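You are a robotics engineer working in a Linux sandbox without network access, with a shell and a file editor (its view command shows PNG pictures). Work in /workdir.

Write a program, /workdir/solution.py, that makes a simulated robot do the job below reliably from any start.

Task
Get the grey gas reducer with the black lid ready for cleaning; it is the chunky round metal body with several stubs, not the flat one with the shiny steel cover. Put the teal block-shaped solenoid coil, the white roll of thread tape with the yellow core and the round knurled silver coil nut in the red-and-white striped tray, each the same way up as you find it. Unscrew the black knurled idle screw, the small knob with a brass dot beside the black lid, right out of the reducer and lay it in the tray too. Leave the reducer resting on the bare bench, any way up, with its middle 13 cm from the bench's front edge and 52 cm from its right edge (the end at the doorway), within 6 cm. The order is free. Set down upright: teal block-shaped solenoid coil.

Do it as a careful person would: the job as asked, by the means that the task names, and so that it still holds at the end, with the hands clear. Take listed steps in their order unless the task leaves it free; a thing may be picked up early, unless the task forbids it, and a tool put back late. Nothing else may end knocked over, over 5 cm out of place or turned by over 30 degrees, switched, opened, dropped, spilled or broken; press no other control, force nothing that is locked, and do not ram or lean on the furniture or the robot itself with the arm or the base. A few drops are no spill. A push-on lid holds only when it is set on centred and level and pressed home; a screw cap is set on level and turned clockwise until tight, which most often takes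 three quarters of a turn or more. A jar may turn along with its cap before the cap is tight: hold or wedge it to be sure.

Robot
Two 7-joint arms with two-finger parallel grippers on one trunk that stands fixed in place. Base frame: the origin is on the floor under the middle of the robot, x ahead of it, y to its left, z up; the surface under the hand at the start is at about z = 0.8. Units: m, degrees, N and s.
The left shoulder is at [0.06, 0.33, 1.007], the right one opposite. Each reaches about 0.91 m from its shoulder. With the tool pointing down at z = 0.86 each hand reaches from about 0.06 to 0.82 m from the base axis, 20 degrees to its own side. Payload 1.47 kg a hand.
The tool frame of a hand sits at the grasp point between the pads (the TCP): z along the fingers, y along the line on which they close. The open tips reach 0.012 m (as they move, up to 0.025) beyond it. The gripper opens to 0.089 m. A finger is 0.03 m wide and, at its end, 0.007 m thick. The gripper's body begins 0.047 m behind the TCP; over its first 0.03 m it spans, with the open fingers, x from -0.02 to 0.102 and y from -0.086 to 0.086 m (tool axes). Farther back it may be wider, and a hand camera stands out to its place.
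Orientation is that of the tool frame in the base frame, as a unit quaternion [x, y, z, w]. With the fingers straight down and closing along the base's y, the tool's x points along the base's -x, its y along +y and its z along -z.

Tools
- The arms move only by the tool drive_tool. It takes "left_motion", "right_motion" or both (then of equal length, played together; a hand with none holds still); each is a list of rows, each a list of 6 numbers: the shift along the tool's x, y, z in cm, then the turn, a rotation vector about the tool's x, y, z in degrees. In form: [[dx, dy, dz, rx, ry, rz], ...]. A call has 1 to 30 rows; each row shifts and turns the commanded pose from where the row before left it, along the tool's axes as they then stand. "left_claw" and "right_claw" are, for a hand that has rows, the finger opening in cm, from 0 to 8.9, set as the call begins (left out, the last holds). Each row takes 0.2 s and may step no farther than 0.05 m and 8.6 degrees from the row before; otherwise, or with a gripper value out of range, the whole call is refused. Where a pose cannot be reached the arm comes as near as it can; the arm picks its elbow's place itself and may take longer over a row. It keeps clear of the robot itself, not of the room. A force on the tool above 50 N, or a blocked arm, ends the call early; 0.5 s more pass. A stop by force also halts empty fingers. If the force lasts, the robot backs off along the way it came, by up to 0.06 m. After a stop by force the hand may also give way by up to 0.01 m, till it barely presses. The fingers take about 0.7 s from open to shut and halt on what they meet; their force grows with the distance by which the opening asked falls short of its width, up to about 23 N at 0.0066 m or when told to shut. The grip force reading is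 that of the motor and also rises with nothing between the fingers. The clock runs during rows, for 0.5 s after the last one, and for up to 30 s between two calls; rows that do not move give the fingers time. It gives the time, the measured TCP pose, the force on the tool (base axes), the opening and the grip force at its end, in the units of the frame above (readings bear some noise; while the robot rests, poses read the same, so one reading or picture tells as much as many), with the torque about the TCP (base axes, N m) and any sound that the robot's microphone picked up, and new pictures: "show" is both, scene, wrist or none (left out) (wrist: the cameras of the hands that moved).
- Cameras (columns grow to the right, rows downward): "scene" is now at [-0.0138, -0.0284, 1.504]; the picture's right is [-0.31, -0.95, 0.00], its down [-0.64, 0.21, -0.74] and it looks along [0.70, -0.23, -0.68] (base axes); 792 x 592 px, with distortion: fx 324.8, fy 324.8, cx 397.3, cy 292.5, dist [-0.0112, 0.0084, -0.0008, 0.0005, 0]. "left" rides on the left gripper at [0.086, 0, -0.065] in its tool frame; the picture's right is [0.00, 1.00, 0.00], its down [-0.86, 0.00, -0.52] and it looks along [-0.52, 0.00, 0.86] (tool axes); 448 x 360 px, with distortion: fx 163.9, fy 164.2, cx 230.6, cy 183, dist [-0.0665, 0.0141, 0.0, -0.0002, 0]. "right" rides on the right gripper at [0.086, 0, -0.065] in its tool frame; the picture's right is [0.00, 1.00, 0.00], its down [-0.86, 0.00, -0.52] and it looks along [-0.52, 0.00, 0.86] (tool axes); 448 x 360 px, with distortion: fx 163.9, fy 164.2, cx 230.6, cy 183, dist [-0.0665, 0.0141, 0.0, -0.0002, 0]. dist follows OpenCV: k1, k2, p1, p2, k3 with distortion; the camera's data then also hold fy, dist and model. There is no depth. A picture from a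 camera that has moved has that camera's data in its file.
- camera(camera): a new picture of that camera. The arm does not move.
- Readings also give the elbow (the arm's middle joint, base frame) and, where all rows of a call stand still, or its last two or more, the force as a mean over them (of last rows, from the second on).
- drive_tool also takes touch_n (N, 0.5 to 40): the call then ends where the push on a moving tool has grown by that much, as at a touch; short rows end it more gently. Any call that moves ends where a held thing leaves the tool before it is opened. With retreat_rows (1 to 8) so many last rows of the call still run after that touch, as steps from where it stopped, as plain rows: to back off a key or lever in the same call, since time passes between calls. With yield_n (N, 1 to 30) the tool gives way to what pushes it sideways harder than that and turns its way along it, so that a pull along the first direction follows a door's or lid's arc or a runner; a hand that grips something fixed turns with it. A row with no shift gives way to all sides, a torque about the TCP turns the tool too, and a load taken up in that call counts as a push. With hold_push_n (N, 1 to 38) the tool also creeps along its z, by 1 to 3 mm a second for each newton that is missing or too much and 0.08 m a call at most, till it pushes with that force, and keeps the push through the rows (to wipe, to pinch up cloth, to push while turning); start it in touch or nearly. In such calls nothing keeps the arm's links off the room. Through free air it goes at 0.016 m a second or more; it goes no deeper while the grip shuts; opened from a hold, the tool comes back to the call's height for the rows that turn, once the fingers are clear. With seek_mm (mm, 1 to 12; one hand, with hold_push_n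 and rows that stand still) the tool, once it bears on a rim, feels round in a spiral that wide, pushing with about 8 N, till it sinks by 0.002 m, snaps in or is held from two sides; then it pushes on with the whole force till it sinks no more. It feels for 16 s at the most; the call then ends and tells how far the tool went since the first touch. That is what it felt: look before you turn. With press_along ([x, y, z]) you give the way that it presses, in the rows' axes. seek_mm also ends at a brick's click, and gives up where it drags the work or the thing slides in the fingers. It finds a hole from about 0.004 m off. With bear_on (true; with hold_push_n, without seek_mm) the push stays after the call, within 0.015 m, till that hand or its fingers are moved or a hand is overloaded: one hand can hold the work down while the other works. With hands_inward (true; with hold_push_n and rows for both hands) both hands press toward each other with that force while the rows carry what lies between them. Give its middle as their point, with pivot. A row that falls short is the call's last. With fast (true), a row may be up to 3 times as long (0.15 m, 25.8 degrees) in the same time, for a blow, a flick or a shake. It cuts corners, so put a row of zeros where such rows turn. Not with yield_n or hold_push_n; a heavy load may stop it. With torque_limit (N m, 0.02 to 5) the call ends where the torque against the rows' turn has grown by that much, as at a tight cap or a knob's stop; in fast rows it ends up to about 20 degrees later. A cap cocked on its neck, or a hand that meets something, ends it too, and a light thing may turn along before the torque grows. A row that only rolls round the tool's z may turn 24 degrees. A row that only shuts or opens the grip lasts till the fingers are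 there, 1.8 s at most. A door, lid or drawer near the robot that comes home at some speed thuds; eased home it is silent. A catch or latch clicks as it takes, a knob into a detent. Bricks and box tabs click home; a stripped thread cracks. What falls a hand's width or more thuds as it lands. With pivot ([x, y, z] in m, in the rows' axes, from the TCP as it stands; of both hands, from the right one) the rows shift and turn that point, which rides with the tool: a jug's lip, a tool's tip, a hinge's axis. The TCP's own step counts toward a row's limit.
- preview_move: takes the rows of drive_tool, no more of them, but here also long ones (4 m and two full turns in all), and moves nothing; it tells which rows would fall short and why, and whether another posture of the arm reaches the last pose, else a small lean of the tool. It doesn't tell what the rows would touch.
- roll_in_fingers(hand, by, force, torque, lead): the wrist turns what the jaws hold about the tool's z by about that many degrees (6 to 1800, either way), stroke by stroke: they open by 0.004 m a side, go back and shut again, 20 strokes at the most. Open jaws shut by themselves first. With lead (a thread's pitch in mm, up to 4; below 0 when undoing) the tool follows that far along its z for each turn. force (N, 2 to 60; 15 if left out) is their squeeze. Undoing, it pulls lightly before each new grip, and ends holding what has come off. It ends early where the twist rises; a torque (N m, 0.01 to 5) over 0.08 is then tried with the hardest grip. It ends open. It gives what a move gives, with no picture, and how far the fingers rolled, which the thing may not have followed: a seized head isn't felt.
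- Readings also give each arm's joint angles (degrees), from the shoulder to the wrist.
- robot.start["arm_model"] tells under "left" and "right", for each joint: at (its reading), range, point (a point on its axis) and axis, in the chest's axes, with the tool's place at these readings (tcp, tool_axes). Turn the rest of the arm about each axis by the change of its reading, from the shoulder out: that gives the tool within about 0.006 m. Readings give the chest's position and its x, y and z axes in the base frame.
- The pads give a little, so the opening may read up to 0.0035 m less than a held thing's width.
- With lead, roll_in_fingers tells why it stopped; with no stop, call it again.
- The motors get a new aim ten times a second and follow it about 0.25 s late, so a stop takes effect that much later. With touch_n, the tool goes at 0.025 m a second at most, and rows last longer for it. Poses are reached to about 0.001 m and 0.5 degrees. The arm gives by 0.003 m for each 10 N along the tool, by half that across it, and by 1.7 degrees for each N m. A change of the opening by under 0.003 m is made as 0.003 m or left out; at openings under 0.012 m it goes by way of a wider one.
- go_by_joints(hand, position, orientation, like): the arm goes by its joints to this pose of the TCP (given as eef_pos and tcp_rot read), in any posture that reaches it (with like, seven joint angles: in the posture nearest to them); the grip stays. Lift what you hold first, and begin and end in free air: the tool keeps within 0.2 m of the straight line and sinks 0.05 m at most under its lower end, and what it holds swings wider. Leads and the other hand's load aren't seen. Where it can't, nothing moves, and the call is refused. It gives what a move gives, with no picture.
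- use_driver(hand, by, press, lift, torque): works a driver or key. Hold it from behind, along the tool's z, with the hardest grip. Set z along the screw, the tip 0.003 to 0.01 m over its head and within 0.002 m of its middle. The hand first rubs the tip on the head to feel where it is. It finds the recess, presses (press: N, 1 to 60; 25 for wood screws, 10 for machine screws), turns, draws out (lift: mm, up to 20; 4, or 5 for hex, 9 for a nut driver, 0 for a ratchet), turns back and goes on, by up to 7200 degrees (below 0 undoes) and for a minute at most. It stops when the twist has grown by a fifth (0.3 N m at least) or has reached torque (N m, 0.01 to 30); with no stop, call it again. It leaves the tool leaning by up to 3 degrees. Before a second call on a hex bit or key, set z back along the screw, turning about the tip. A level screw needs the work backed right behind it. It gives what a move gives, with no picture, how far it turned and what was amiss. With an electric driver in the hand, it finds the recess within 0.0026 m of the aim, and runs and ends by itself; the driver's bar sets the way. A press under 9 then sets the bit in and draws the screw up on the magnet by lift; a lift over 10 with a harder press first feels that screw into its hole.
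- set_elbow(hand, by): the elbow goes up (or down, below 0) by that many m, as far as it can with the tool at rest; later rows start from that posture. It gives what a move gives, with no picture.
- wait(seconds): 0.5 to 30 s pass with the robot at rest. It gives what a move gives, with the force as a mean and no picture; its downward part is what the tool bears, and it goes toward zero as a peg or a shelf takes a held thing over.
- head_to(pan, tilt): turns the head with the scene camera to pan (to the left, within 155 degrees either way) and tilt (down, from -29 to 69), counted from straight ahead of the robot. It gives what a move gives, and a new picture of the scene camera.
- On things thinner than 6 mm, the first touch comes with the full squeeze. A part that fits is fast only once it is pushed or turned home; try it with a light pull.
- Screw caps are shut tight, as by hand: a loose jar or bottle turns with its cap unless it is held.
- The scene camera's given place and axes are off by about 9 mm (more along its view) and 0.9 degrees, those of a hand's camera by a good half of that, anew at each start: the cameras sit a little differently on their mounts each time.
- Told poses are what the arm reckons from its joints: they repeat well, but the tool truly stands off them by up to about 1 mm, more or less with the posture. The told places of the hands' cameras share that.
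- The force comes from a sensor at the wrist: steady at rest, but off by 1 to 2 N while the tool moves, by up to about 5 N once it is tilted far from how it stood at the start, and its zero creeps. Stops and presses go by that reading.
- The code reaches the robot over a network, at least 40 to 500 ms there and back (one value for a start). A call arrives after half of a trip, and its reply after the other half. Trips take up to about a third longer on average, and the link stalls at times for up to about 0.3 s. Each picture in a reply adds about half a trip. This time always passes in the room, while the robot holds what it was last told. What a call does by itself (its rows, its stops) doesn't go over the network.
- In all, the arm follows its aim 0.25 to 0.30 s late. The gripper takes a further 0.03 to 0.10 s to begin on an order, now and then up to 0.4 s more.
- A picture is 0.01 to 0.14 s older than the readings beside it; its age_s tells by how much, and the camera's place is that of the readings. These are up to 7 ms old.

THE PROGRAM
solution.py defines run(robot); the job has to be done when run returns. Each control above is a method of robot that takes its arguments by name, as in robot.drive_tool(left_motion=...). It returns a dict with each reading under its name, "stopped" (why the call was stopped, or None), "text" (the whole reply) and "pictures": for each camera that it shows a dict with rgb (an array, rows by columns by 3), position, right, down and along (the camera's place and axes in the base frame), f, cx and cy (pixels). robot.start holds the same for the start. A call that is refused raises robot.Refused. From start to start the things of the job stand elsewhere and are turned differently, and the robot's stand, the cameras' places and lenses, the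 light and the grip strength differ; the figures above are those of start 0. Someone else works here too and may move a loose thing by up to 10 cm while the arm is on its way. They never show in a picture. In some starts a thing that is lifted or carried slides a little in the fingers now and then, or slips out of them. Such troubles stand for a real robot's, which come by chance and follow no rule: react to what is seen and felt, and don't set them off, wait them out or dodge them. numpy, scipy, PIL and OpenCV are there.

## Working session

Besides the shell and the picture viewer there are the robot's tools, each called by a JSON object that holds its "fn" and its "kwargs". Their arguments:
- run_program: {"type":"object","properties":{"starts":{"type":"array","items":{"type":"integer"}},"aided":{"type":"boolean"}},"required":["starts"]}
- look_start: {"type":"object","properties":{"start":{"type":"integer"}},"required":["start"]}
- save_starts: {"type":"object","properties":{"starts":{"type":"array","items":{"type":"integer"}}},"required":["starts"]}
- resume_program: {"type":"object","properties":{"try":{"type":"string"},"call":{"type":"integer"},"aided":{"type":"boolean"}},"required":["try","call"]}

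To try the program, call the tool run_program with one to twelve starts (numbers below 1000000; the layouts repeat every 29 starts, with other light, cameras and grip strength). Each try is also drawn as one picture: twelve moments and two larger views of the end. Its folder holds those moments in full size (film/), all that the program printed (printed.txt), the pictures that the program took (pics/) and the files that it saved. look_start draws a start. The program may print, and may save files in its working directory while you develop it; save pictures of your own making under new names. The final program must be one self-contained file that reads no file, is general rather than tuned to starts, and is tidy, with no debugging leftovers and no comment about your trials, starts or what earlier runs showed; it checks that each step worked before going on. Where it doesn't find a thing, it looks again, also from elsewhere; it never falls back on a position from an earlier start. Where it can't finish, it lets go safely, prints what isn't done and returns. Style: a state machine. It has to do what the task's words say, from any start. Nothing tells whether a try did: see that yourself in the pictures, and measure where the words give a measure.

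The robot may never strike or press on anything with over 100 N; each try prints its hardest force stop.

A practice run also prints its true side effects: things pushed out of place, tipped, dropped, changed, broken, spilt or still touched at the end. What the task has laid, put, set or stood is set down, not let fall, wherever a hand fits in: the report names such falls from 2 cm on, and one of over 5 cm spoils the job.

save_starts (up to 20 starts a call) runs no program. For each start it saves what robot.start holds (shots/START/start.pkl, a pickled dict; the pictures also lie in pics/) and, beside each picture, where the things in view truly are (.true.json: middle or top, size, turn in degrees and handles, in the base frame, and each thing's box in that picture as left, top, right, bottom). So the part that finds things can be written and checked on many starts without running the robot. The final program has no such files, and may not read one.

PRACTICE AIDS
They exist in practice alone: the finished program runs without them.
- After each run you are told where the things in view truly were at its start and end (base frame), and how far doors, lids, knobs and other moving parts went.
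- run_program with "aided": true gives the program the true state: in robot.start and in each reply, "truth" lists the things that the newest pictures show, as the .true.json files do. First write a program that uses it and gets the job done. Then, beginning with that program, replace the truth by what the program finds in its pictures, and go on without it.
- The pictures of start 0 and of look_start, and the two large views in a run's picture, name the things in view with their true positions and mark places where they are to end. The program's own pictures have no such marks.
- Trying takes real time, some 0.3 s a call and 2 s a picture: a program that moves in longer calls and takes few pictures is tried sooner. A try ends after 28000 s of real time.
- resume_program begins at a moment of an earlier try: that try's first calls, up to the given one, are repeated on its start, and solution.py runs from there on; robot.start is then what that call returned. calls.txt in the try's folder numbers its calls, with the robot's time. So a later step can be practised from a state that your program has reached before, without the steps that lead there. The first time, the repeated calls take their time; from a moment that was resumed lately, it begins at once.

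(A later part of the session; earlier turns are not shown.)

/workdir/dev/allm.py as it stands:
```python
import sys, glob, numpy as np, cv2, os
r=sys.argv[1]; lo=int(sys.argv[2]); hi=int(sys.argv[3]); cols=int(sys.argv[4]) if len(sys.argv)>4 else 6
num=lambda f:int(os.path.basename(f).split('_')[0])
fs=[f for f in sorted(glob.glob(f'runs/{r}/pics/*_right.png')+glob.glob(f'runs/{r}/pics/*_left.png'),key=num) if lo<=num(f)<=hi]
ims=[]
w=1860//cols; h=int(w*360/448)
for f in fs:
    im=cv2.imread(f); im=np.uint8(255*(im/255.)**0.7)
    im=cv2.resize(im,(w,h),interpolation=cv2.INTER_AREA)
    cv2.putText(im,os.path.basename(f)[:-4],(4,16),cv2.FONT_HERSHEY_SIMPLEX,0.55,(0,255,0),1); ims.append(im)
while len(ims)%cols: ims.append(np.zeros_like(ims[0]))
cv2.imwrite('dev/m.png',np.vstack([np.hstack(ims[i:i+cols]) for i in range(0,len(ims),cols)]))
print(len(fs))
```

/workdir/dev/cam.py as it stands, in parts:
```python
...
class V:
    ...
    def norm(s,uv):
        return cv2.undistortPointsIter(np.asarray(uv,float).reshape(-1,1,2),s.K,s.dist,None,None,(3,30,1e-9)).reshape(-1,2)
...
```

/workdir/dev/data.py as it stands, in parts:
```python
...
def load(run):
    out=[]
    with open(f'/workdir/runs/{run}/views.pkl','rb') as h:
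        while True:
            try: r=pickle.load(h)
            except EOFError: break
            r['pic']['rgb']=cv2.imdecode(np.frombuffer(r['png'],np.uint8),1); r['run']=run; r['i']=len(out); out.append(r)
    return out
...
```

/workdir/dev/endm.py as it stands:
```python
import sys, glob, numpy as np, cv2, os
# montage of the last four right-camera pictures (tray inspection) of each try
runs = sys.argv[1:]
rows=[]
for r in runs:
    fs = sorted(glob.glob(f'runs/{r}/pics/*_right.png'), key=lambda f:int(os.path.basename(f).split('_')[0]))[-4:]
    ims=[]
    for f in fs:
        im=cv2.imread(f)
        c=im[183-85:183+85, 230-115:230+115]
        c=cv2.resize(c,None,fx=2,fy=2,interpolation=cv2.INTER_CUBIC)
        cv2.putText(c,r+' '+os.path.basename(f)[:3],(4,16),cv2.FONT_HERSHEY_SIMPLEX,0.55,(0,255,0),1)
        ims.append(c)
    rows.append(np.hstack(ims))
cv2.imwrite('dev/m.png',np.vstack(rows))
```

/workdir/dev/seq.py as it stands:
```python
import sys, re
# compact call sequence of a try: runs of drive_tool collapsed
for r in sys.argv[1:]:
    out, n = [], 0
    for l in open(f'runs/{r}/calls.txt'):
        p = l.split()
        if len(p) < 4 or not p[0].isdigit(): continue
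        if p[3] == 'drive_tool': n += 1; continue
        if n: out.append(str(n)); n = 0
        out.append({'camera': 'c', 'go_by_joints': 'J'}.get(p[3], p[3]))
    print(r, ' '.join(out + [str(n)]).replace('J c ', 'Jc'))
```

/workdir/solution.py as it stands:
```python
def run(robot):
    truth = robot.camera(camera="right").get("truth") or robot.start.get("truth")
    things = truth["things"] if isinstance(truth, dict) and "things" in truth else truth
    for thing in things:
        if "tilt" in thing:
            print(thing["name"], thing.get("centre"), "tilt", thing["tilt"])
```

{"fn": "resume_program", "kwargs": {"try": "066_start152", "call": 78, "aided": true}}

```text
start 152: the program ran to its end; ended at 177 s after 1 calls; force stops 0; side effects: none; picture: runs/070_start152/film.png
truly, at the start (base frame, m): teal solenoid coil middle [0.595, -0.052, 0.825], turned -125.0 degrees; striped card tray top [0.41, -0.12, 0.802], turned -90.0 degrees; thread tape spool middle [0.57, 0.122, 0.813], turned -63.0 degrees; knurled coil nut middle [0.655, -0.11, 0.811], turned -90.0 degrees; black-lidded gas reducer middle [0.733, 0.032, 0.857], turned 168.0 degrees; bench front strip top [0.41, 0.23, 0.8], turned -90.0 degrees; striped card tray middle [0.41, -0.12, 0.81], turned -90.0 degrees; black knurled idle screw middle [0.657, 0.019, 0.912], turned 168.0 degrees; hex key middle [0.575, -0.181, 0.807], turned -88.0 degrees; green screwdriver middle [0.612, -0.266, 0.817], turned -107.0 degrees
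truly, at the end (base frame, m): teal solenoid coil middle [0.413, -0.169, 0.824], turned 180.0 degrees; striped card tray top [0.41, -0.12, 0.802], turned -90.0 degrees; thread tape spool middle [0.412, -0.119, 0.812], turned -71.0 degrees; knurled coil nut middle [0.4, -0.064, 0.81], turned -29.0 degrees; black-lidded gas reducer middle [0.733, 0.032, 0.857], turned 168.0 degrees; bench front strip top [0.41, 0.23, 0.8], turned -90.0 degrees; striped card tray middle [0.41, -0.12, 0.81], turned -90.0 degrees; hex key middle [0.575, -0.181, 0.807], turned -88.0 degrees; black knurled idle screw middle [0.657, 0.019, 0.912], turned 168.0 degrees; green screwdriver middle [0.612, -0.266, 0.817], turned -107.0 degrees; cotton waste wad middle [0.622, 0.708, 0.82]; 19 mm spanner middle [0.705, -0.238, 0.809], turned -87.0 degrees
teal solenoid coil [0.413, -0.169, 0.824] tilt 0
thread tape spool [0.412, -0.119, 0.812] tilt 0
knurled coil nut [0.4, -0.064, 0.81] tilt 0
black-lidded gas reducer [0.733, 0.032, 0.857] tilt 61
striped card tray [0.41, -0.12, 0.81] tilt 0
hex key [0.575, -0.181, 0.807] tilt 0
black knurled idle screw [0.657, 0.019, 0.912] tilt 61
green screwdriver [0.612, -0.266, 0.817] tilt 30
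19 mm spanner [0.705, -0.238, 0.809] tilt 0
```

{"fn": "resume_program", "kwargs": {"try": "065_start141", "call": 78, "aided": true}}

```text
start 141: the program ran to its end; ended at 170 s after 1 calls; force stops 0; side effects: none; picture: runs/071_start141/film.png
truly, at the start (base frame, m): teal solenoid coil middle [0.595, -0.002, 0.825], turned -125.0 degrees; striped card tray top [0.41, -0.07, 0.802], turned -90.0 degrees; thread tape spool middle [0.571, 0.171, 0.813], turned 116.0 degrees; knurled coil nut middle [0.655, -0.06, 0.811], turned -90.0 degrees; black-lidded gas reducer middle [0.733, 0.082, 0.857], turned 168.0 degrees; bench front strip top [0.41, 0.28, 0.8], turned -90.0 degrees; striped card tray middle [0.41, -0.07, 0.81], turned -90.0 degrees; hex key middle [0.575, -0.131, 0.807], turned -88.0 degrees; black knurled idle screw middle [0.657, 0.069, 0.912], turned 168.0 degrees; green screwdriver middle [0.612, -0.216, 0.817], turned -107.0 degrees
truly, at the end (base frame, m): teal solenoid coil middle [0.413, -0.119, 0.824], turned 180.0 degrees; striped card tray top [0.41, -0.07, 0.802], turned -90.0 degrees; thread tape spool middle [0.413, -0.067, 0.812], turned 134.0 degrees; knurled coil nut middle [0.398, -0.011, 0.81], turned -104.0 degrees; black-lidded gas reducer middle [0.733, 0.082, 0.857], turned 168.0 degrees; bench front strip top [0.41, 0.28, 0.8], turned -90.0 degrees; striped card tray middle [0.41, -0.07, 0.81], turned -90.0 degrees; hex key middle [0.575, -0.131, 0.807], turned -88.0 degrees; black knurled idle screw middle [0.657, 0.069, 0.912], turned 168.0 degrees; green screwdriver middle [0.612, -0.216, 0.817], turned -107.0 degrees; 19 mm spanner middle [0.705, -0.188, 0.809], turned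 -87.0 degrees; cotton waste wad middle [0.622, 0.758, 0.82]; floral cloth middle [0.718, 0.428, 0.804], its own corners [[0.534, 0.634, 0.801], [0.549, 0.22, 0.801], [0.893, 0.22, 0.801], [0.877, 0.644, 0.801]], 84% lying open
teal solenoid coil [0.413, -0.119, 0.824] tilt 0
thread tape spool [0.413, -0.067, 0.812] tilt 0
knurled coil nut [0.398, -0.011, 0.81] tilt 0
black-lidded gas reducer [0.733, 0.082, 0.857] tilt 61
striped card tray [0.41, -0.07, 0.81] tilt 0
hex key [0.575, -0.131, 0.807] tilt 0
black knurled idle screw [0.657, 0.069, 0.912] tilt 61
green screwdriver [0.612, -0.216, 0.817] tilt 30
19 mm spanner [0.705, -0.188, 0.809] tilt 0
```

```bash
cd /workdir && cp old/final_065.py solution.py && cmp solution.py runs/066_start157/solution.py && echo restored && grep -nE "open\(|truth|pickle|json|imwrite|print\(" solution.py
```

```text
restored
1165:            print(f"Not done: {TASKS[task]}.")
```

{"fn": "run_program", "kwargs": {"starts": [158,159,160,161,162]}}

```text
start 158: the program ran to its end; ended at 929 s after 456 calls; force stops 0; side effects: coil nut tipped; picture: runs/072_start158/film.png
truly, at the start (base frame, m): teal solenoid coil middle [0.645, -0.052, 0.825], turned -125.0 degrees; striped card tray top [0.46, -0.12, 0.802], turned -90.0 degrees; thread tape spool middle [0.625, 0.119, 0.813], turned -147.0 degrees; knurled coil nut middle [0.705, -0.11, 0.811], turned -90.0 degrees; black-lidded gas reducer middle [0.783, 0.032, 0.857], turned 168.0 degrees; bench front strip top [0.46, 0.23, 0.8], turned -90.0 degrees; striped card tray middle [0.46, -0.12, 0.81], turned -90.0 degrees
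truly, at the end (base frame, m): teal solenoid coil middle [0.462, -0.166, 0.824], turned 180.0 degrees; striped card tray top [0.46, -0.12, 0.802], turned -90.0 degrees; thread tape spool middle [0.461, -0.117, 0.812], turned -12.0 degrees; knurled coil nut middle [0.556, -0.096, 0.81], turned -147.0 degrees; black-lidded gas reducer middle [0.459, 0.119, 0.852], turned -177.0 degrees; bench front strip top [0.46, 0.23, 0.8], turned -90.0 degrees; cotton waste wad middle [0.672, 0.708, 0.82]
truly, parts that move: pliers jaw turns from 0 (shut) to 32 (open) degrees: 0 at the start, 0 to 0 on the way, 0 at the end
Not done: the coil nut is not in the tray, the right way up.

start 159: the program ran to its end; ended at 746 s after 377 calls; force stops 0; side effects: none; picture: runs/072_start159/film.png
truly, at the start (base frame, m): teal solenoid coil middle [0.595, -0.052, 0.825], turned -125.0 degrees; striped card tray top [0.41, -0.12, 0.802], turned -90.0 degrees; thread tape spool middle [0.581, 0.056, 0.813], turned -87.0 degrees; knurled coil nut middle [0.655, -0.11, 0.811], turned -90.0 degrees; black-lidded gas reducer middle [0.733, 0.032, 0.857], turned 168.0 degrees; bench front strip top [0.41, 0.23, 0.8], turned -90.0 degrees; striped card tray middle [0.41, -0.12, 0.81], turned -90.0 degrees; hex key middle [0.575, -0.181, 0.807], turned -88.0 degrees; black knurled idle screw middle [0.657, 0.019, 0.912], turned 168.0 degrees; green screwdriver middle [0.612, -0.266, 0.817], turned -107.0 degrees; 19 mm spanner middle [0.705, -0.238, 0.809], turned -87.0 degrees
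truly, at the end (base frame, m): teal solenoid coil middle [0.413, -0.166, 0.824], turned 180.0 degrees; striped card tray top [0.41, -0.12, 0.802], turned -90.0 degrees; thread tape spool middle [0.412, -0.119, 0.812], turned -71.0 degrees; knurled coil nut middle [0.399, -0.064, 0.81], turned -90.0 degrees; black-lidded gas reducer middle [0.409, 0.12, 0.852], turned -177.0 degrees; bench front strip top [0.41, 0.23, 0.8], turned -90.0 degrees; cotton waste wad middle [0.622, 0.708, 0.82]
truly, parts that move: pliers jaw turns from 0 (shut) to 32 (open) degrees: 0 at the start, 0 to 0 on the way, 0 at the end

start 160: the program ran to its end; ended at 690 s after 343 calls; force stops 0; side effects: none; picture: runs/072_start160/film.png
truly, at the start (base frame, m): teal solenoid coil middle [0.645, -0.052, 0.825], turned -125.0 degrees; striped card tray top [0.46, -0.12, 0.802], turned -90.0 degrees; thread tape spool middle [0.63, 0.095, 0.813], turned -179.0 degrees; knurled coil nut middle [0.705, -0.11, 0.811], turned -90.0 degrees; black-lidded gas reducer middle [0.783, 0.032, 0.857], turned 168.0 degrees; bench front strip top [0.46, 0.23, 0.8], turned -90.0 degrees; striped card tray middle [0.46, -0.12, 0.81], turned -90.0 degrees; hex key middle [0.625, -0.181, 0.807], turned -88.0 degrees; black knurled idle screw middle [0.707, 0.019, 0.912], turned 168.0 degrees; green screwdriver middle [0.662, -0.266, 0.817], turned -107.0 degrees
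truly, at the end (base frame, m): teal solenoid coil middle [0.463, -0.164, 0.824], turned 180.0 degrees; striped card tray top [0.46, -0.12, 0.802], turned -90.0 degrees; thread tape spool middle [0.463, -0.118, 0.812], turned -177.0 degrees; knurled coil nut middle [0.449, -0.062, 0.81], turned -104.0 degrees; black-lidded gas reducer middle [0.461, 0.121, 0.852], turned -177.0 degrees; bench front strip top [0.46, 0.23, 0.8], turned -90.0 degrees; cotton waste wad middle [0.672, 0.708, 0.82]
truly, parts that move: pliers jaw turns from 0 (shut) to 32 (open) degrees: 0 at the start, 0 to 0 on the way, 0 at the end

start 161: the program ran to its end; ended at 604 s after 338 calls; force stops 0; side effects: none; picture: runs/072_start161/film.png
truly, at the start (base frame, m): teal solenoid coil middle [0.595, -0.052, 0.825], turned -125.0 degrees; striped card tray top [0.41, -0.12, 0.802], turned -90.0 degrees; thread tape spool middle [0.572, 0.047, 0.813], turned 176.0 degrees; knurled coil nut middle [0.655, -0.11, 0.811], turned -90.0 degrees; black-lidded gas reducer middle [0.733, 0.032, 0.857], turned 168.0 degrees; bench front strip top [0.41, 0.23, 0.8], turned -90.0 degrees; striped card tray middle [0.41, -0.12, 0.81], turned -90.0 degrees; black knurled idle screw middle [0.657, 0.019, 0.912], turned 168.0 degrees; hex key middle [0.575, -0.181, 0.807], turned -88.0 degrees
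truly, at the end (base frame, m): teal solenoid coil middle [0.414, -0.169, 0.824], turned 180.0 degrees; striped card tray top [0.41, -0.12, 0.802], turned -90.0 degrees; thread tape spool middle [0.413, -0.119, 0.812], turned -168.0 degrees; knurled coil nut middle [0.399, -0.063, 0.81], turned -89.0 degrees; black-lidded gas reducer middle [0.412, 0.123, 0.852], turned -178.0 degrees; bench front strip top [0.41, 0.23, 0.8], turned -90.0 degrees; cotton waste wad middle [0.622, 0.708, 0.82]
truly, parts that move: pliers jaw turns from 0 (shut) to 32 (open) degrees: 0 at the start, 0 to 0 on the way, 0 at the end

start 162: the program ran to its end; ended at 762 s after 350 calls; force stops 0; side effects: none; picture: runs/072_start162/film.png
truly, at the start (base frame, m): teal solenoid coil middle [0.595, -0.002, 0.825], turned -125.0 degrees; striped card tray top [0.41, -0.07, 0.802], turned -90.0 degrees; thread tape spool middle [0.572, 0.121, 0.813], turned 12.0 degrees; knurled coil nut middle [0.655, -0.06, 0.811], turned -90.0 degrees; black-lidded gas reducer middle [0.733, 0.082, 0.857], turned 168.0 degrees; bench front strip top [0.41, 0.28, 0.8], turned -90.0 degrees; striped card tray middle [0.41, -0.07, 0.81], turned -90.0 degrees; black knurled idle screw middle [0.657, 0.069, 0.912], turned 168.0 degrees; hex key middle [0.575, -0.131, 0.807], turned -88.0 degrees
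truly, at the end (base frame, m): teal solenoid coil middle [0.413, -0.115, 0.824], turned 180.0 degrees; striped card tray top [0.41, -0.07, 0.802], turned -90.0 degrees; thread tape spool middle [0.413, -0.069, 0.812], turned 32.0 degrees; knurled coil nut middle [0.399, -0.017, 0.81], turned -16.0 degrees; black-lidded gas reducer middle [0.412, 0.171, 0.852], turned -177.0 degrees; bench front strip top [0.41, 0.28, 0.8], turned -90.0 degrees; cotton waste wad middle [0.622, 0.758, 0.82]; floral cloth middle [0.718, 0.428, 0.804], its own corners [[0.534, 0.634, 0.801], [0.549, 0.22, 0.801], [0.893, 0.22, 0.801], [0.877, 0.644, 0.801]], 84% lying open
truly, parts that move: pliers jaw turns from 0 (shut) to 32 (open) degrees: 0 at the start, 0 to 0 on the way, 0 at the end
```

```bash
cd /workdir && python3 dev/seq.py 072_start158 072_start159 072_start160 072_start161 072_start162 | cut -c1-600; python3 dev/allm.py 072_start158 26 125 7; cp dev/m.png dev/m1.png; python3 dev/endm.py 072_start159 072_start160 072_start161 072_start162; ls dev
```

```text
072_start158 J JcJcJcJcJcJcJcJcJcJc1 c 1 c 5 c 3 c 2 c 1 c 4 c 3 c 1 c 1 c 7 c 1 c 1 c 1 c 2 c 1 c 1 c 1 c 1 c 1 c 1 c 1 c 1 c 1 c 1 c 1 c 1 c 1 c 2 c 1 c 1 c 1 c 1 c 1 c 1 c 1 c 1 c 1 c 1 c 1 c 2 c 177 c 1 c 1 c 2 c 37 c 3 c 2 c 1 c 1 c 1 c 1 c 2 c 1 c 1 c 1 c 1 JcJcJcJcJcJcJcJcJcJc1 c 1 c 1 c 1 c 17 c 2 c 1 c 6 c 1 c 1 c 1 c 1 J 1 c 1 c 1 c 2 c 1 c 1 J 1 c 1 c 1
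072_start159 J JcJcJcJcJcJcJcJcJcJc2 c 1 c 4 c 3 c 2 c 1 c 2 c 1 c 1 c 1 c 2 c 1 c 4 c 3 c 2 c 1 c 1 c 2 c 177 c 1 c 1 c 2 c 35 c 3 c 1 c 1 c 1 c 1 c 19 c 2 c 1 c 7 c 1 c 1 c 1 c 1 c 1 c 4 c 3 c 2 c 1 c 1 c 2 c 1 J 1 c 1 c 1 c 1
072_start160 J JcJcJcJcJcJcJcJcJcJc1 c 1 c 4 c 3 c 2 c 1 c 4 c 3 c 1 c 1 c 4 c 3 c 2 c 1 c 1 c 2 c 177 c 1 c 1 c 2 c 35 c 3 c 1 c 1 c 1 c 1 c 17 c 1 c 1 J 2 c 1 c 2 c 1 c 1 J 1 c 1 c 1
072_start161 J JcJcJcJcJcJcJcJcJcJc1 c 1 c 4 c 3 c 2 c 1 c 4 c 3 c 1 c 1 c 4 c 3 c 2 c 1 c 1 c 2 c 177 c 1 c 1 c 2 c 30 c 3 c 1 c 1 c 1 c 1 c 17 c 1 c 1 J 2 c 1 c 2 c 1 J 1 c 1 c 1 c 1
072_start162 J JcJcJcJcJcJcJcJcJcJc1 c 1 c 4 c 3 c 2 c 1 c 4 c 3 c 1 c 1 c 2 c 1 c 1 c 1 c 1 c 1 c 4 c 3 c 1 c 1 c 1 c 2 c 177 c 1 c 1 c 2 c 30 c 3 c 1 c 1 c 1 c 1 c 17 c 1 c 1 J 2 c 1 c 2 c 1 J 1 c 1 c 1 c 1
30
aid.py
allm.py
base.py
build.py
c9.pkl
cam.py
data.py
devhead.py
e1.py
e2.py
e20.py
e21.py
e22.py
e23.py
e24.py
e25.py
e26.py
e27.py
e28.py
e29.py
e3.py
e30.py
e31.py
e32.py
e33.py
e34.py
e35.py
e36.py
e4.py
e5.py
e6.py
e7.py
e8.py
endm.py
f.sh
kin.py
lib.py
lib_old.py
logs.py
looks0.py
m.png
m1.png
m2.png
m3.png
model.py
mont.py
sd.py
seq.py
sub.py
t1.py
t10.py
t11.py
t12.py
t13.py
t14.out
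t14.py
t15.py
t16.out
t16.py
t17.py
t18.out
t18.py
t19.py
t2.py
t20.py
t21.py
t22.py
t23.py
t24.py
t25.py
t26.py
t27.py
t28.py
t29.py
t3.py
t30.py
t31.py
t32.py
t33.py
t34.py
t35.py
t36.py
t37.py
t38.out
t38.py
t39.py
t4.py
t40.py
t41.out
t41.py
t42.py
t43.py
t44.py
t45.py
t46.py
t47.py
t48.py
t49.py
t5.py
t50.py
t51.py
t52.py
t53.py
t54.py
t55.py
t56.py
t57.py
t58.py
t59.py
t6.py
t60.py
t61.py
t62.py
t63.py
t7.py
t8.py
t9.py
tab.py
tab2.py
tr.py
unused.py
z.png
```

View /workdir/dev/m1.png

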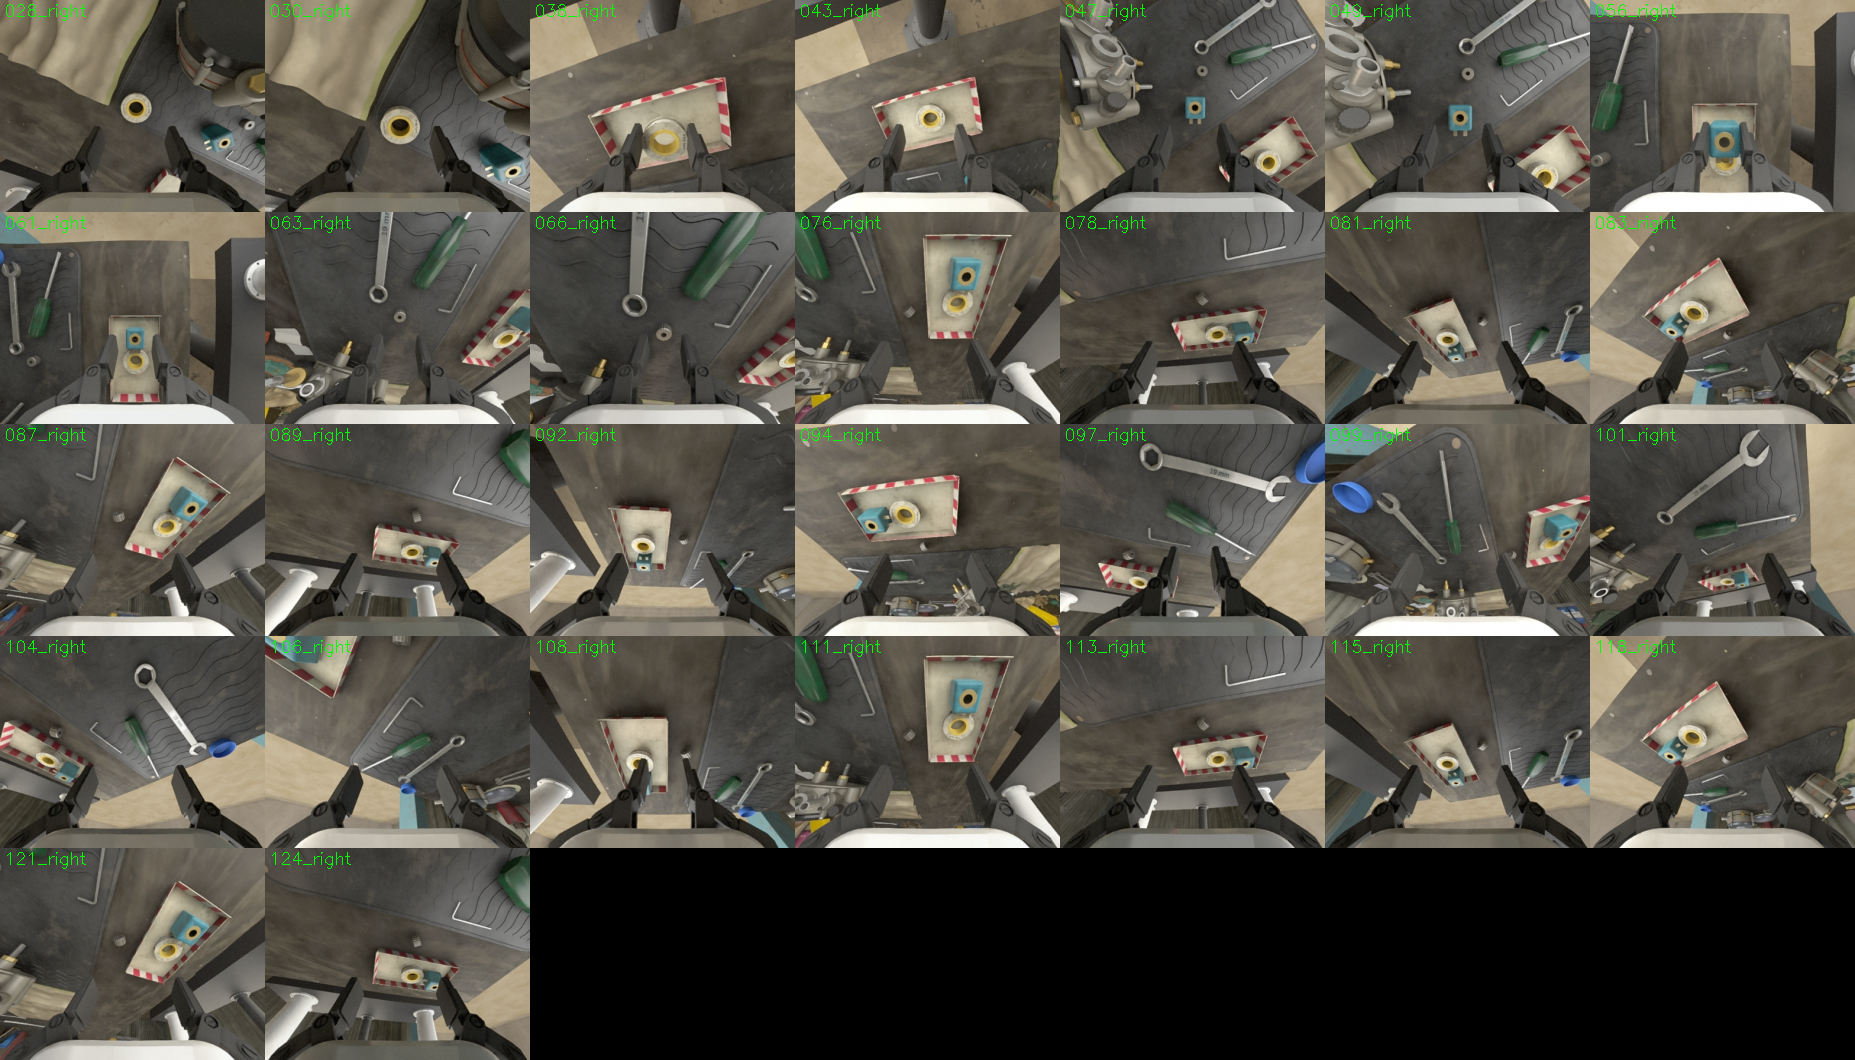

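View /workdir/dev/m.png

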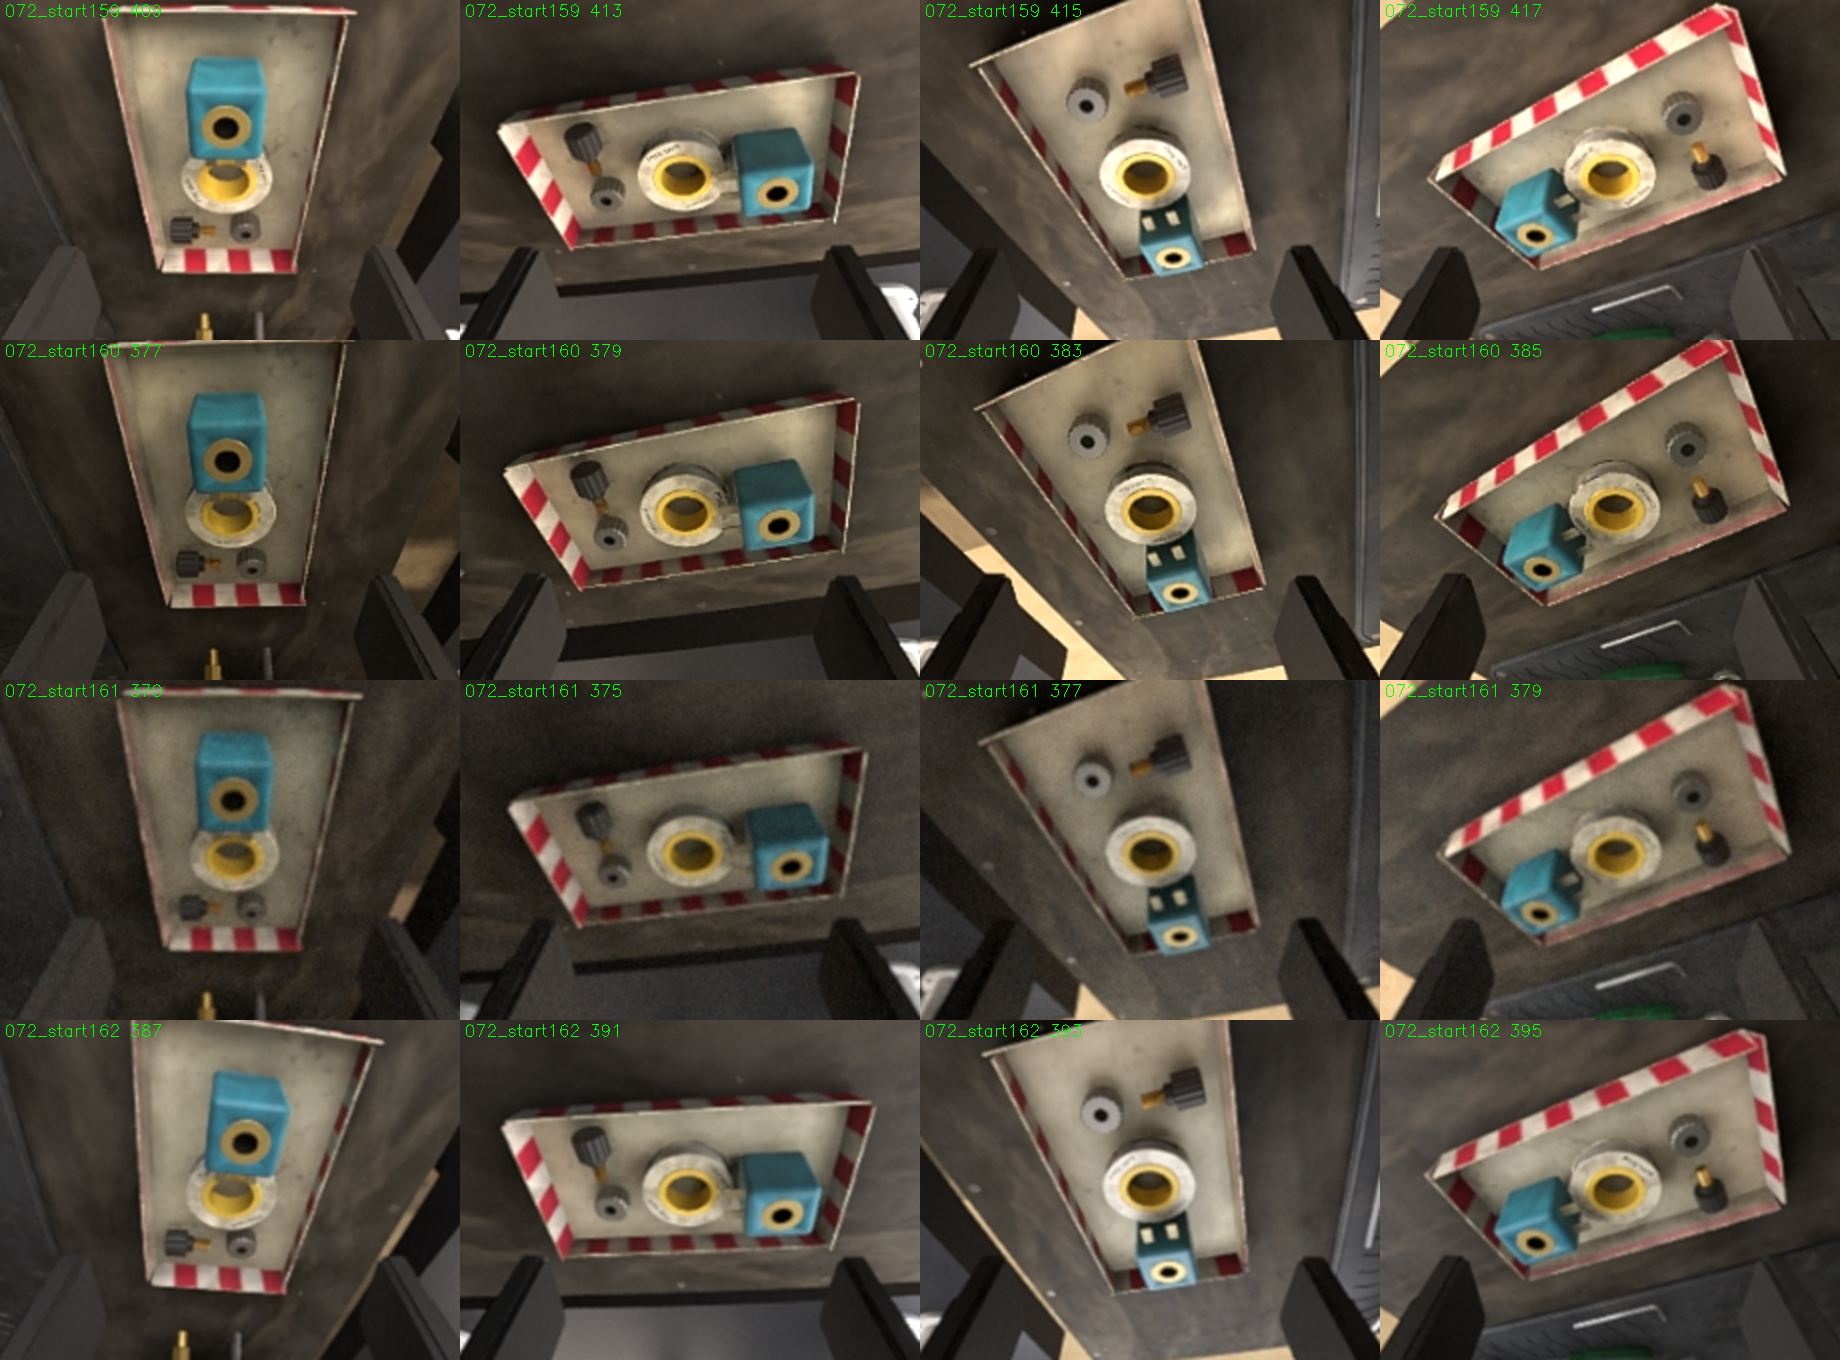

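```bash
cd /workdir && cat dev/sub.py; cat dev/build.py; ls src; sed -n 1,60p dev/devhead.py; cat dev/endm.py; cat runs/072_start158/pics/076_right.json
```

```text
def sub(f,a,b,n=1):
    f='/workdir/src/'+[x for x in __import__('os').listdir('/workdir/src') if x.startswith(f)][0] if not '/' in f else f
    s=open(f).read(); assert s.count(a)>=1,(f,a); assert n==0 or s.count(a)==n,(f,a,s.count(a)); open(f,'w').write(s.replace(a,b))
import sys,glob,re
final='final' in sys.argv
extra=[a for a in sys.argv[1:] if a.endswith('.py')]
parts=sorted(glob.glob('/workdir/src/*.py'))
txt=''
for i,f in enumerate(parts):
    txt+=open(f).read()
    if i==0 and not final: txt+=open('/workdir/dev/devhead.py').read()
for f in extra: txt+='\n\n'+open(f).read()
if final:
    txt='\n'.join(l for l in txt.split('\n') if not l.rstrip().endswith('#DEV'))
    txt=re.sub(r'\n+(# -{20})',r'\n\n\n\1',txt)
    txt=txt.rstrip()+'\n'
out='/workdir/dev/lib.py' if 'lib' in sys.argv else '/workdir/solution.py'
open(out,'w').write(txt); compile(txt,out,'exec'); print(out,txt.count('\n'),'lines')
00_head.py
05_things.py
10_arm.py
20_view.py
30_match.py
35_looks.py
40_plan.py
50_job.py

import pickle as _pickle
import sys as _sys
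TRUTH = {}
NOW = [0.0]
LAST = [None]
LOGFILE = [None]
NAMES = {'teal solenoid coil': 'coil', 'thread tape spool': 'tape', 'knurled coil nut': 'nut', 'striped card tray': 'tray',
         'black-lidded gas reducer': 'reducer', 'black knurled idle screw': 'screw'}
np.set_printoptions(suppress=True, linewidth=200)


def log(*a):
    if LOGFILE[0]:
        with open(LOGFILE[0], 'a') as f:
            print('%6.1f' % NOW[0], *a, file=f)
    else:
        print(*a)


def dev_reply(r):
    NOW[0] = r.get('time_s', NOW[0])
    if 'time_s' in r:
        LAST[0] = r
    if r.get('sound'):
        log('SOUND', r['sound'])
    for t in r.get('truth', []) or []:
        if 'centre' in t and 'yaw' in t and 'bolt' not in t['name']:
            n = NAMES.get(t['name'], t['name'])
            old = TRUTH.get(n)
            if old is not None and not (n in ('screw', 'reducer') and np.linalg.norm(np.subtract(old['centre'], t['centre'])) < 0.006) and (np.linalg.norm(np.subtract(old['centre'], t['centre'])) > 0.004 or abs(wrap(old['yaw'] - t['yaw'])) > 5 or abs(old['tilt'] - t['tilt']) > 4):
                log('   ~', n, old['centre'], old['yaw'], old['tilt'], '->', t['centre'], t['yaw'], t['tilt'])
            TRUTH[n] = t


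class Spy:
    def __init__(self, robot, quiet=False):
        self._r = robot
        self.n = 0
        LOGFILE[0] = None if quiet else 'log.txt'
        dev_reply(robot.start)

    def __getattr__(self, k):
        return getattr(self._r, k)

    def camera(self, **k):
        r = self._r.camera(**k)
        self.n += 1
        dev_reply(r)
        f, chain, job = _sys._getframe(1), [], None
        while f is not None and f.f_code.co_name != 'run':
            chain.append(f.f_code.co_name)
            f = f.f_back
        job = f.f_locals.get('self') if f is not None else None
        h = k['camera']
        rec = dict(cam=h, chain=chain, task=getattr(job, 'task', None), time=NOW[0], truth=dict(TRUTH),
                   seen=[NAMES.get(t['name'], t['name']) for t in r.get('truth', []) or []],
                   pic={a: b for a, b in r['pictures'][h].items()}, reading={a: b for a, b in LAST[0].items() if a.startswith(h)})
        rec['pic']['rgb'] = None
        rec['png'] = cv2.imencode('.png', np.ascontiguousarray(r['pictures'][h]['rgb']))[1].tobytes()
import sys, glob, numpy as np, cv2, os
# montage of the last four right-camera pictures (tray inspection) of each try
runs = sys.argv[1:]
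rows=[]
for r in runs:
    fs = sorted(glob.glob(f'runs/{r}/pics/*_right.png'), key=lambda f:int(os.path.basename(f).split('_')[0]))[-4:]
    ims=[]
    for f in fs:
        im=cv2.imread(f)
        c=im[183-85:183+85, 230-115:230+115]
        c=cv2.resize(c,None,fx=2,fy=2,interpolation=cv2.INTER_CUBIC)
        cv2.putText(c,r+' '+os.path.basename(f)[:3],(4,16),cv2.FONT_HERSHEY_SIMPLEX,0.55,(0,255,0),1)
        ims.append(c)
    rows.append(np.hstack(ims))
cv2.imwrite('dev/m.png',np.vstack(rows))
{"position": [0.5085, -0.2066, 0.9753], "right": [-0.9999, 0.0136, -0.0043], "down": [0.0078, 0.7782, 0.6281], "along": [0.0119, 0.628, -0.7782], "f": 163.9, "cx": 230.6, "cy": 183.0, "fy": 164.2, "dist": [-0.0665, 0.0141, 0.0, -0.0002, 0], "model": "radial", "age_s": 0.044}
```

```bash
cd /workdir && cat dev/t63.py | head -70; ls dev/*.py -t | head -12; ls -t old | head; nproc
```

```text
from t56 import *
import lib_old
new=lib.hand_shape
def both(a):
    lib.hand_shape=(lib_old.hand_shape,new)[a[0]]
    return one(a[1:])
if __name__=='__main__':
    pool=mp.Pool(2)
    print('top          ',' '.join('%5d'%t for t in range(0,360,30)))
    for cx,cy in ((0.33,-0.35),(0.28,-0.45)):
      for k in ('x+','up','lean'):
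        for v in (0,1):
          print('%-4s %.2f %s'%(k,cx,('old','new')[v]),' '.join(pool.map(both,[(v,k,top,cx,cy,0.15,0.48) for top in range(0,360,30)])),flush=True)
dev/e36.py
dev/t63.py
dev/t62.py
dev/t61.py
dev/lib.py
dev/lib_old.py
dev/e35.py
dev/e34.py
dev/seq.py
dev/e33.py
dev/data.py
dev/t60.py
final_065.py
src_064
final_058.py
src_057
src_056
src_053
src_048
src_039
src_038
final_028.py
2
```

```bash
cd /workdir && cat > dev/zoom.py <<'E'
import sys, glob, json, os, numpy as np, cv2
# zoom.py RUN x y z lo hi : crops round a world point in the hand camera pictures
r=sys.argv[1]; P=np.array([float(a) for a in sys.argv[2:5]]); lo,hi=int(sys.argv[5]),int(sys.argv[6])
half=float(sys.argv[7]) if len(sys.argv)>7 else 0.022
num=lambda f:int(os.path.basename(f).split('_')[0])
ims=[]
for f in sorted(glob.glob(f'runs/{r}/pics/*_right.png'),key=num):
    if not lo<=num(f)<=hi: continue
    j=json.load(open(f[:-4]+'.json')); R=np.array([j['right'],j['down'],j['along']]); q=R@(P-j['position'])
    if q[2]<0.03 or np.linalg.norm(q)>0.26: continue
    K=np.array([[j['f'],0,j['cx']],[0,j['fy'],j['cy']],[0,0,1]])
    u=cv2.projectPoints(q[None],np.zeros(3),np.zeros(3),K,np.array(j['dist'],float))[0].ravel()
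    if not(10<u[0]<438 and 10<u[1]<350): continue
    s=100/(half*j['f']/q[2]); im=cv2.imread(f)
    c=cv2.warpAffine(im,np.array([[s,0,100-s*u[0]],[0,s,100-s*u[1]]]),(200,200),flags=cv2.INTER_CUBIC)
    c=np.uint8(255*np.clip(c/max(np.percentile(c,99.5),120),0,1)**0.8)
    d=j['position']-P
    cv2.putText(c,'%d az%.0f'%(num(f),np.degrees(np.arctan2(d[1],d[0]))),(3,14),cv2.FONT_HERSHEY_SIMPLEX,0.5,(0,255,0),1); ims.append(c)
cols=8
while len(ims)%cols: ims.append(np.zeros_like(ims[0]))
cv2.imwrite('dev/m.png',np.vstack([np.hstack(ims[i:i+cols]) for i in range(0,len(ims),cols)]))
E
python3 dev/zoom.py 072_start158 0.556 -0.096 0.81 70 135; sed -n 60,140p dev/devhead.py; cat dev/e36.py | head -80
```

```text
        rec['png'] = cv2.imencode('.png', np.ascontiguousarray(r['pictures'][h]['rgb']))[1].tobytes()
        with open('views.pkl', 'ab') as out:
            _pickle.dump(rec, out)
        return r



def tpose(name, t):
    c = np.array(t['centre'], float)
    if name == 'tray':
        return Pose(np.append(c[:2], 0.8), rz(wrap(t['yaw'] - 90, 180) + 90))
    if name == 'reducer':
        return Pose(c, rz(t['yaw']) @ turn_about((1, 0, 0), -t['tilt']))
    if name == 'coil' and t['tilt'] < 10:
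        yaw = t['yaw'] - 90
        c[2] = np.mean(t['foot_top_z'])
        return Pose(c - 0.0055 * level(yaw), rz(yaw))
    if name in ('tape', 'nut'):
        c[2] = np.mean(t['foot_top_z'])
    return Pose(c, np.eye(3))


def versus(name, pose):
    t = TRUTH.get(name)
    if t is None:
        return 'at %s yaw %.0f tilt %.0f' % (pose.p.round(3), azimuth_of(pose.R[:, 0]), tilt_of(pose.R))
    T = tpose(name, t)
    p = placed(0.009 * X, pose) if name == 'screw' else pose.p
    e = (p - T.p) * 1000
    return '%serr %s yaw %.1f tilt %.0f/%d' % ('BAD ' if np.linalg.norm(e) > 4.5 else '', e.round(1), 0 if name in ('tape', 'nut', 'screw') else wrap(azimuth_of(pose.R[:, 0]) - azimuth_of(T.R[:, 0])), tilt_of(pose.R), t['tilt'])


def dev_seen(name, best, notes, n):
    rival = max([q for q in notes if q[0] and (best is None or np.linalg.norm(q[3].p - best.p) > 0.012)], key=lambda q: q[1], default=None)
    rival = 'rival %.2f/%.0f at %s' % (rival[1], rival[2], rival[3].p.round(3)) if rival else ''
    if best is None:
        log('   missed', name, n, 'views', rival, 'truth', TRUTH.get(name, {}).get('centre'))
    else:
        q = next(q for q in notes if q[3] is best)
        log('   saw', name, n, 'views %.2f/%.0f' % (q[1], q[2]), versus(name, best), rival)


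def dev_carry(job, way):
    pass
def run(robot):
    robot = Spy(robot, quiet=True)
    job = Job(robot)
    arm = job.arm
    g = arm.pose
    arm.rows([STILL] * 4)
    print('at', g.p.round(4), 'open', arm.opening, 'F', arm.force, 'q', arm.joints)
    robot.camera(camera='right'); robot.camera(camera='scene')
    red = tpose('reducer', TRUTH['reducer']); obs = Obstacles({'reducer': red})
    want = backed(knob_grip(red), 0.03)
    print('off the true aim', ((g.p - want.p) @ g.R * 1000).round(1), rotation_vector(want.R.T @ g.R).round(1), TRUTH['reducer'], TRUTH['screw'])
    for k in range(3):
        stopped = arm.play(between(arm.pose, backed(g, -0.03), 0.003, 2.0), touch_n=2.5)
        print('feel', stopped, ((arm.pose.p - g.p) @ g.R * 1000).round(1), (arm.force @ g.R).round(1), 'room %.1f' % (1000 * obs.clearance(hand_shape(arm.opening), [arm.pose])))
        arm.rows([STILL] * 4)
        print('   rest', (arm.force @ g.R).round(1))
        robot.camera(camera='right')
        arm.go(g, step=0.02)
```

View /workdir/dev/m.png

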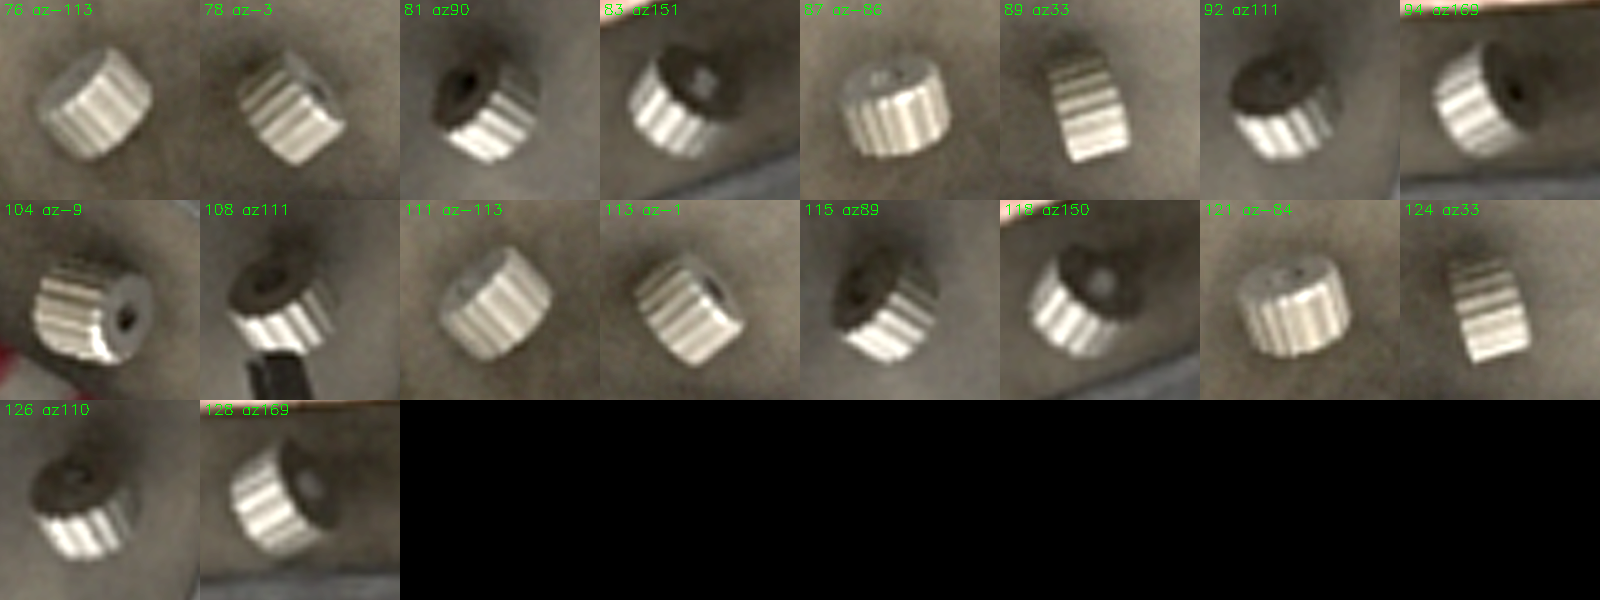

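```bash
cd /workdir && for f in runs/*/log.txt; do awk -v f=$f '/CARRY nut/{c=1;next} c&&/SETBACK/{s=1;msg=$0} s&&/~ nut/{print f, $0; s=0;c=0} /SET_DOWN|CHOOSE/{if(!s)c=0}' $f; done | cut -c1-200; echo; echo carries: $(grep -h "CARRY nut" runs/*/log.txt | wc -l); grep -hE "~ nut.* ([2-9][0-9]|1[0-9][0-9])$" runs/*/log.txt | head -20; echo; for n in coil tape screw; do echo $n; for f in runs/*/log.txt; do awk -v f=$f -v n=$n '$0~"CARRY "n{c=1;next} c&&/SETBACK/{s=1} s&&$0~"~ "n{print $NF; s=0;c=0} /SET_DOWN|CHOOSE/{if(!s)c=0}' $f; done | sort -n | uniq -c | tr '\n' ';'; echo; done
```

```text
runs/016_start0/log.txt  175.0    ~ nut [0.503, -0.037, 0.807] -129.0 0 -> [0.348, -0.016, 0.838] -79.0 0
runs/023_start20/log.txt  312.2    ~ nut [0.475, -0.025, 0.807] -88.0 0 -> [0.398, -0.011, 0.84] -163.0 0
runs/023_start21/log.txt  342.1    ~ nut [0.435, -0.077, 0.806] -83.0 0 -> [0.35, -0.062, 0.84] -158.0 0
runs/023_start22/log.txt  358.7    ~ nut [0.475, -0.124, 0.806] -99.0 0 -> [0.47, -0.122, 0.807] -126.0 3
runs/023_start23/log.txt  357.5    ~ nut [0.472, -0.011, 0.806] -45.0 0 -> [0.475, -0.009, 0.807] -30.0 1
runs/023_start24/log.txt  322.9    ~ nut [0.482, -0.082, 0.806] -71.0 0 -> [0.479, -0.083, 0.807] -57.0 0
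runs/024_start20/log.txt  228.1    ~ nut [0.475, -0.027, 0.807] -85.0 1 -> [0.398, -0.012, 0.84] -160.0 1
runs/024_start21/log.txt  322.8    ~ nut [0.435, -0.077, 0.807] -83.0 1 -> [0.35, -0.061, 0.839] -158.0 1
runs/024_start22/log.txt  338.7    ~ nut [0.454, -0.124, 0.806] -58.0 180 -> [0.451, -0.123, 0.807] -75.0 179
runs/024_start23/log.txt  248.9    ~ nut [0.475, -0.025, 0.807] -82.0 0 -> [0.398, -0.012, 0.84] -157.0 0
runs/024_start24/log.txt  255.1    ~ nut [0.482, -0.077, 0.807] -101.0 1 -> [0.397, -0.059, 0.839] -161.0 1
runs/024_start25/log.txt  259.5    ~ nut [0.482, -0.033, 0.806] -53.0 0 -> [0.484, -0.033, 0.807] -60.0 0
runs/025_start36/log.txt  144.2    ~ nut [0.499, -0.083, 0.807] -85.0 0 -> [0.398, -0.062, 0.839] -160.0 0
runs/052_start207/log.txt  160.2    ~ nut [0.586, -0.098, 0.812] -79.0 1 -> [0.397, -0.063, 0.838] -169.0 1

carries: 113
 101.7    ~ nut [0.516, -0.07, 0.835] -59.0 0 -> [0.521, -0.064, 0.81] -90.0 90
 131.0    ~ nut [0.468, -0.121, 0.837] 82.0 1 -> [0.499, -0.122, 0.806] 85.0 180
 137.3    ~ nut [0.471, -0.12, 0.837] -77.0 1 -> [0.518, -0.111, 0.81] -80.0 90
 127.9    ~ nut [0.515, -0.121, 0.837] -90.0 1 -> [0.52, -0.121, 0.81] -90.0 90
 122.7    ~ nut [0.472, -0.122, 0.838] -91.0 1 -> [0.497, -0.126, 0.806] -116.0 180
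  80.7    ~ nut [0.517, -0.121, 0.836] -90.0 0 -> [0.546, -0.117, 0.806] -64.0 180
 117.9    ~ nut [0.469, -0.119, 0.837] 79.0 0 -> [0.497, -0.123, 0.806] 52.0 180
 243.3    ~ nut [0.472, -0.073, 0.841] -86.0 2 -> [0.478, -0.071, 0.81] -93.0 90
 305.2    ~ nut [0.424, -0.124, 0.841] -97.0 0 -> [0.454, -0.124, 0.806] -58.0 180
 338.7    ~ nut [0.454, -0.124, 0.806] -58.0 180 -> [0.451, -0.123, 0.807] -75.0 179
 345.1    ~ nut [0.451, -0.123, 0.807] -75.0 179 -> [0.35, -0.105, 0.848] -165.0 179
 349.0    ~ nut [0.35, -0.105, 0.848] -165.0 179 -> [0.35, -0.105, 0.81] -165.0 179
 117.5    ~ nut [0.762, -0.09, 0.812] -88.0 1 -> [0.614, -0.088, 0.842] -17.0 28

coil
      7 0;      5 1;      1 6;      1 10;      3 13;      3 15;      1 25;      1 27;      1 28;      1 60;      1 69;      2 87;     13 90;
tape
      8 0;      6 1;      1 3;      2 5;      3 6;      3 7;      2 8;      1 9;      1 12;      1 16;
screw
      1 49;      1 89;      6 90;      1 180;
```

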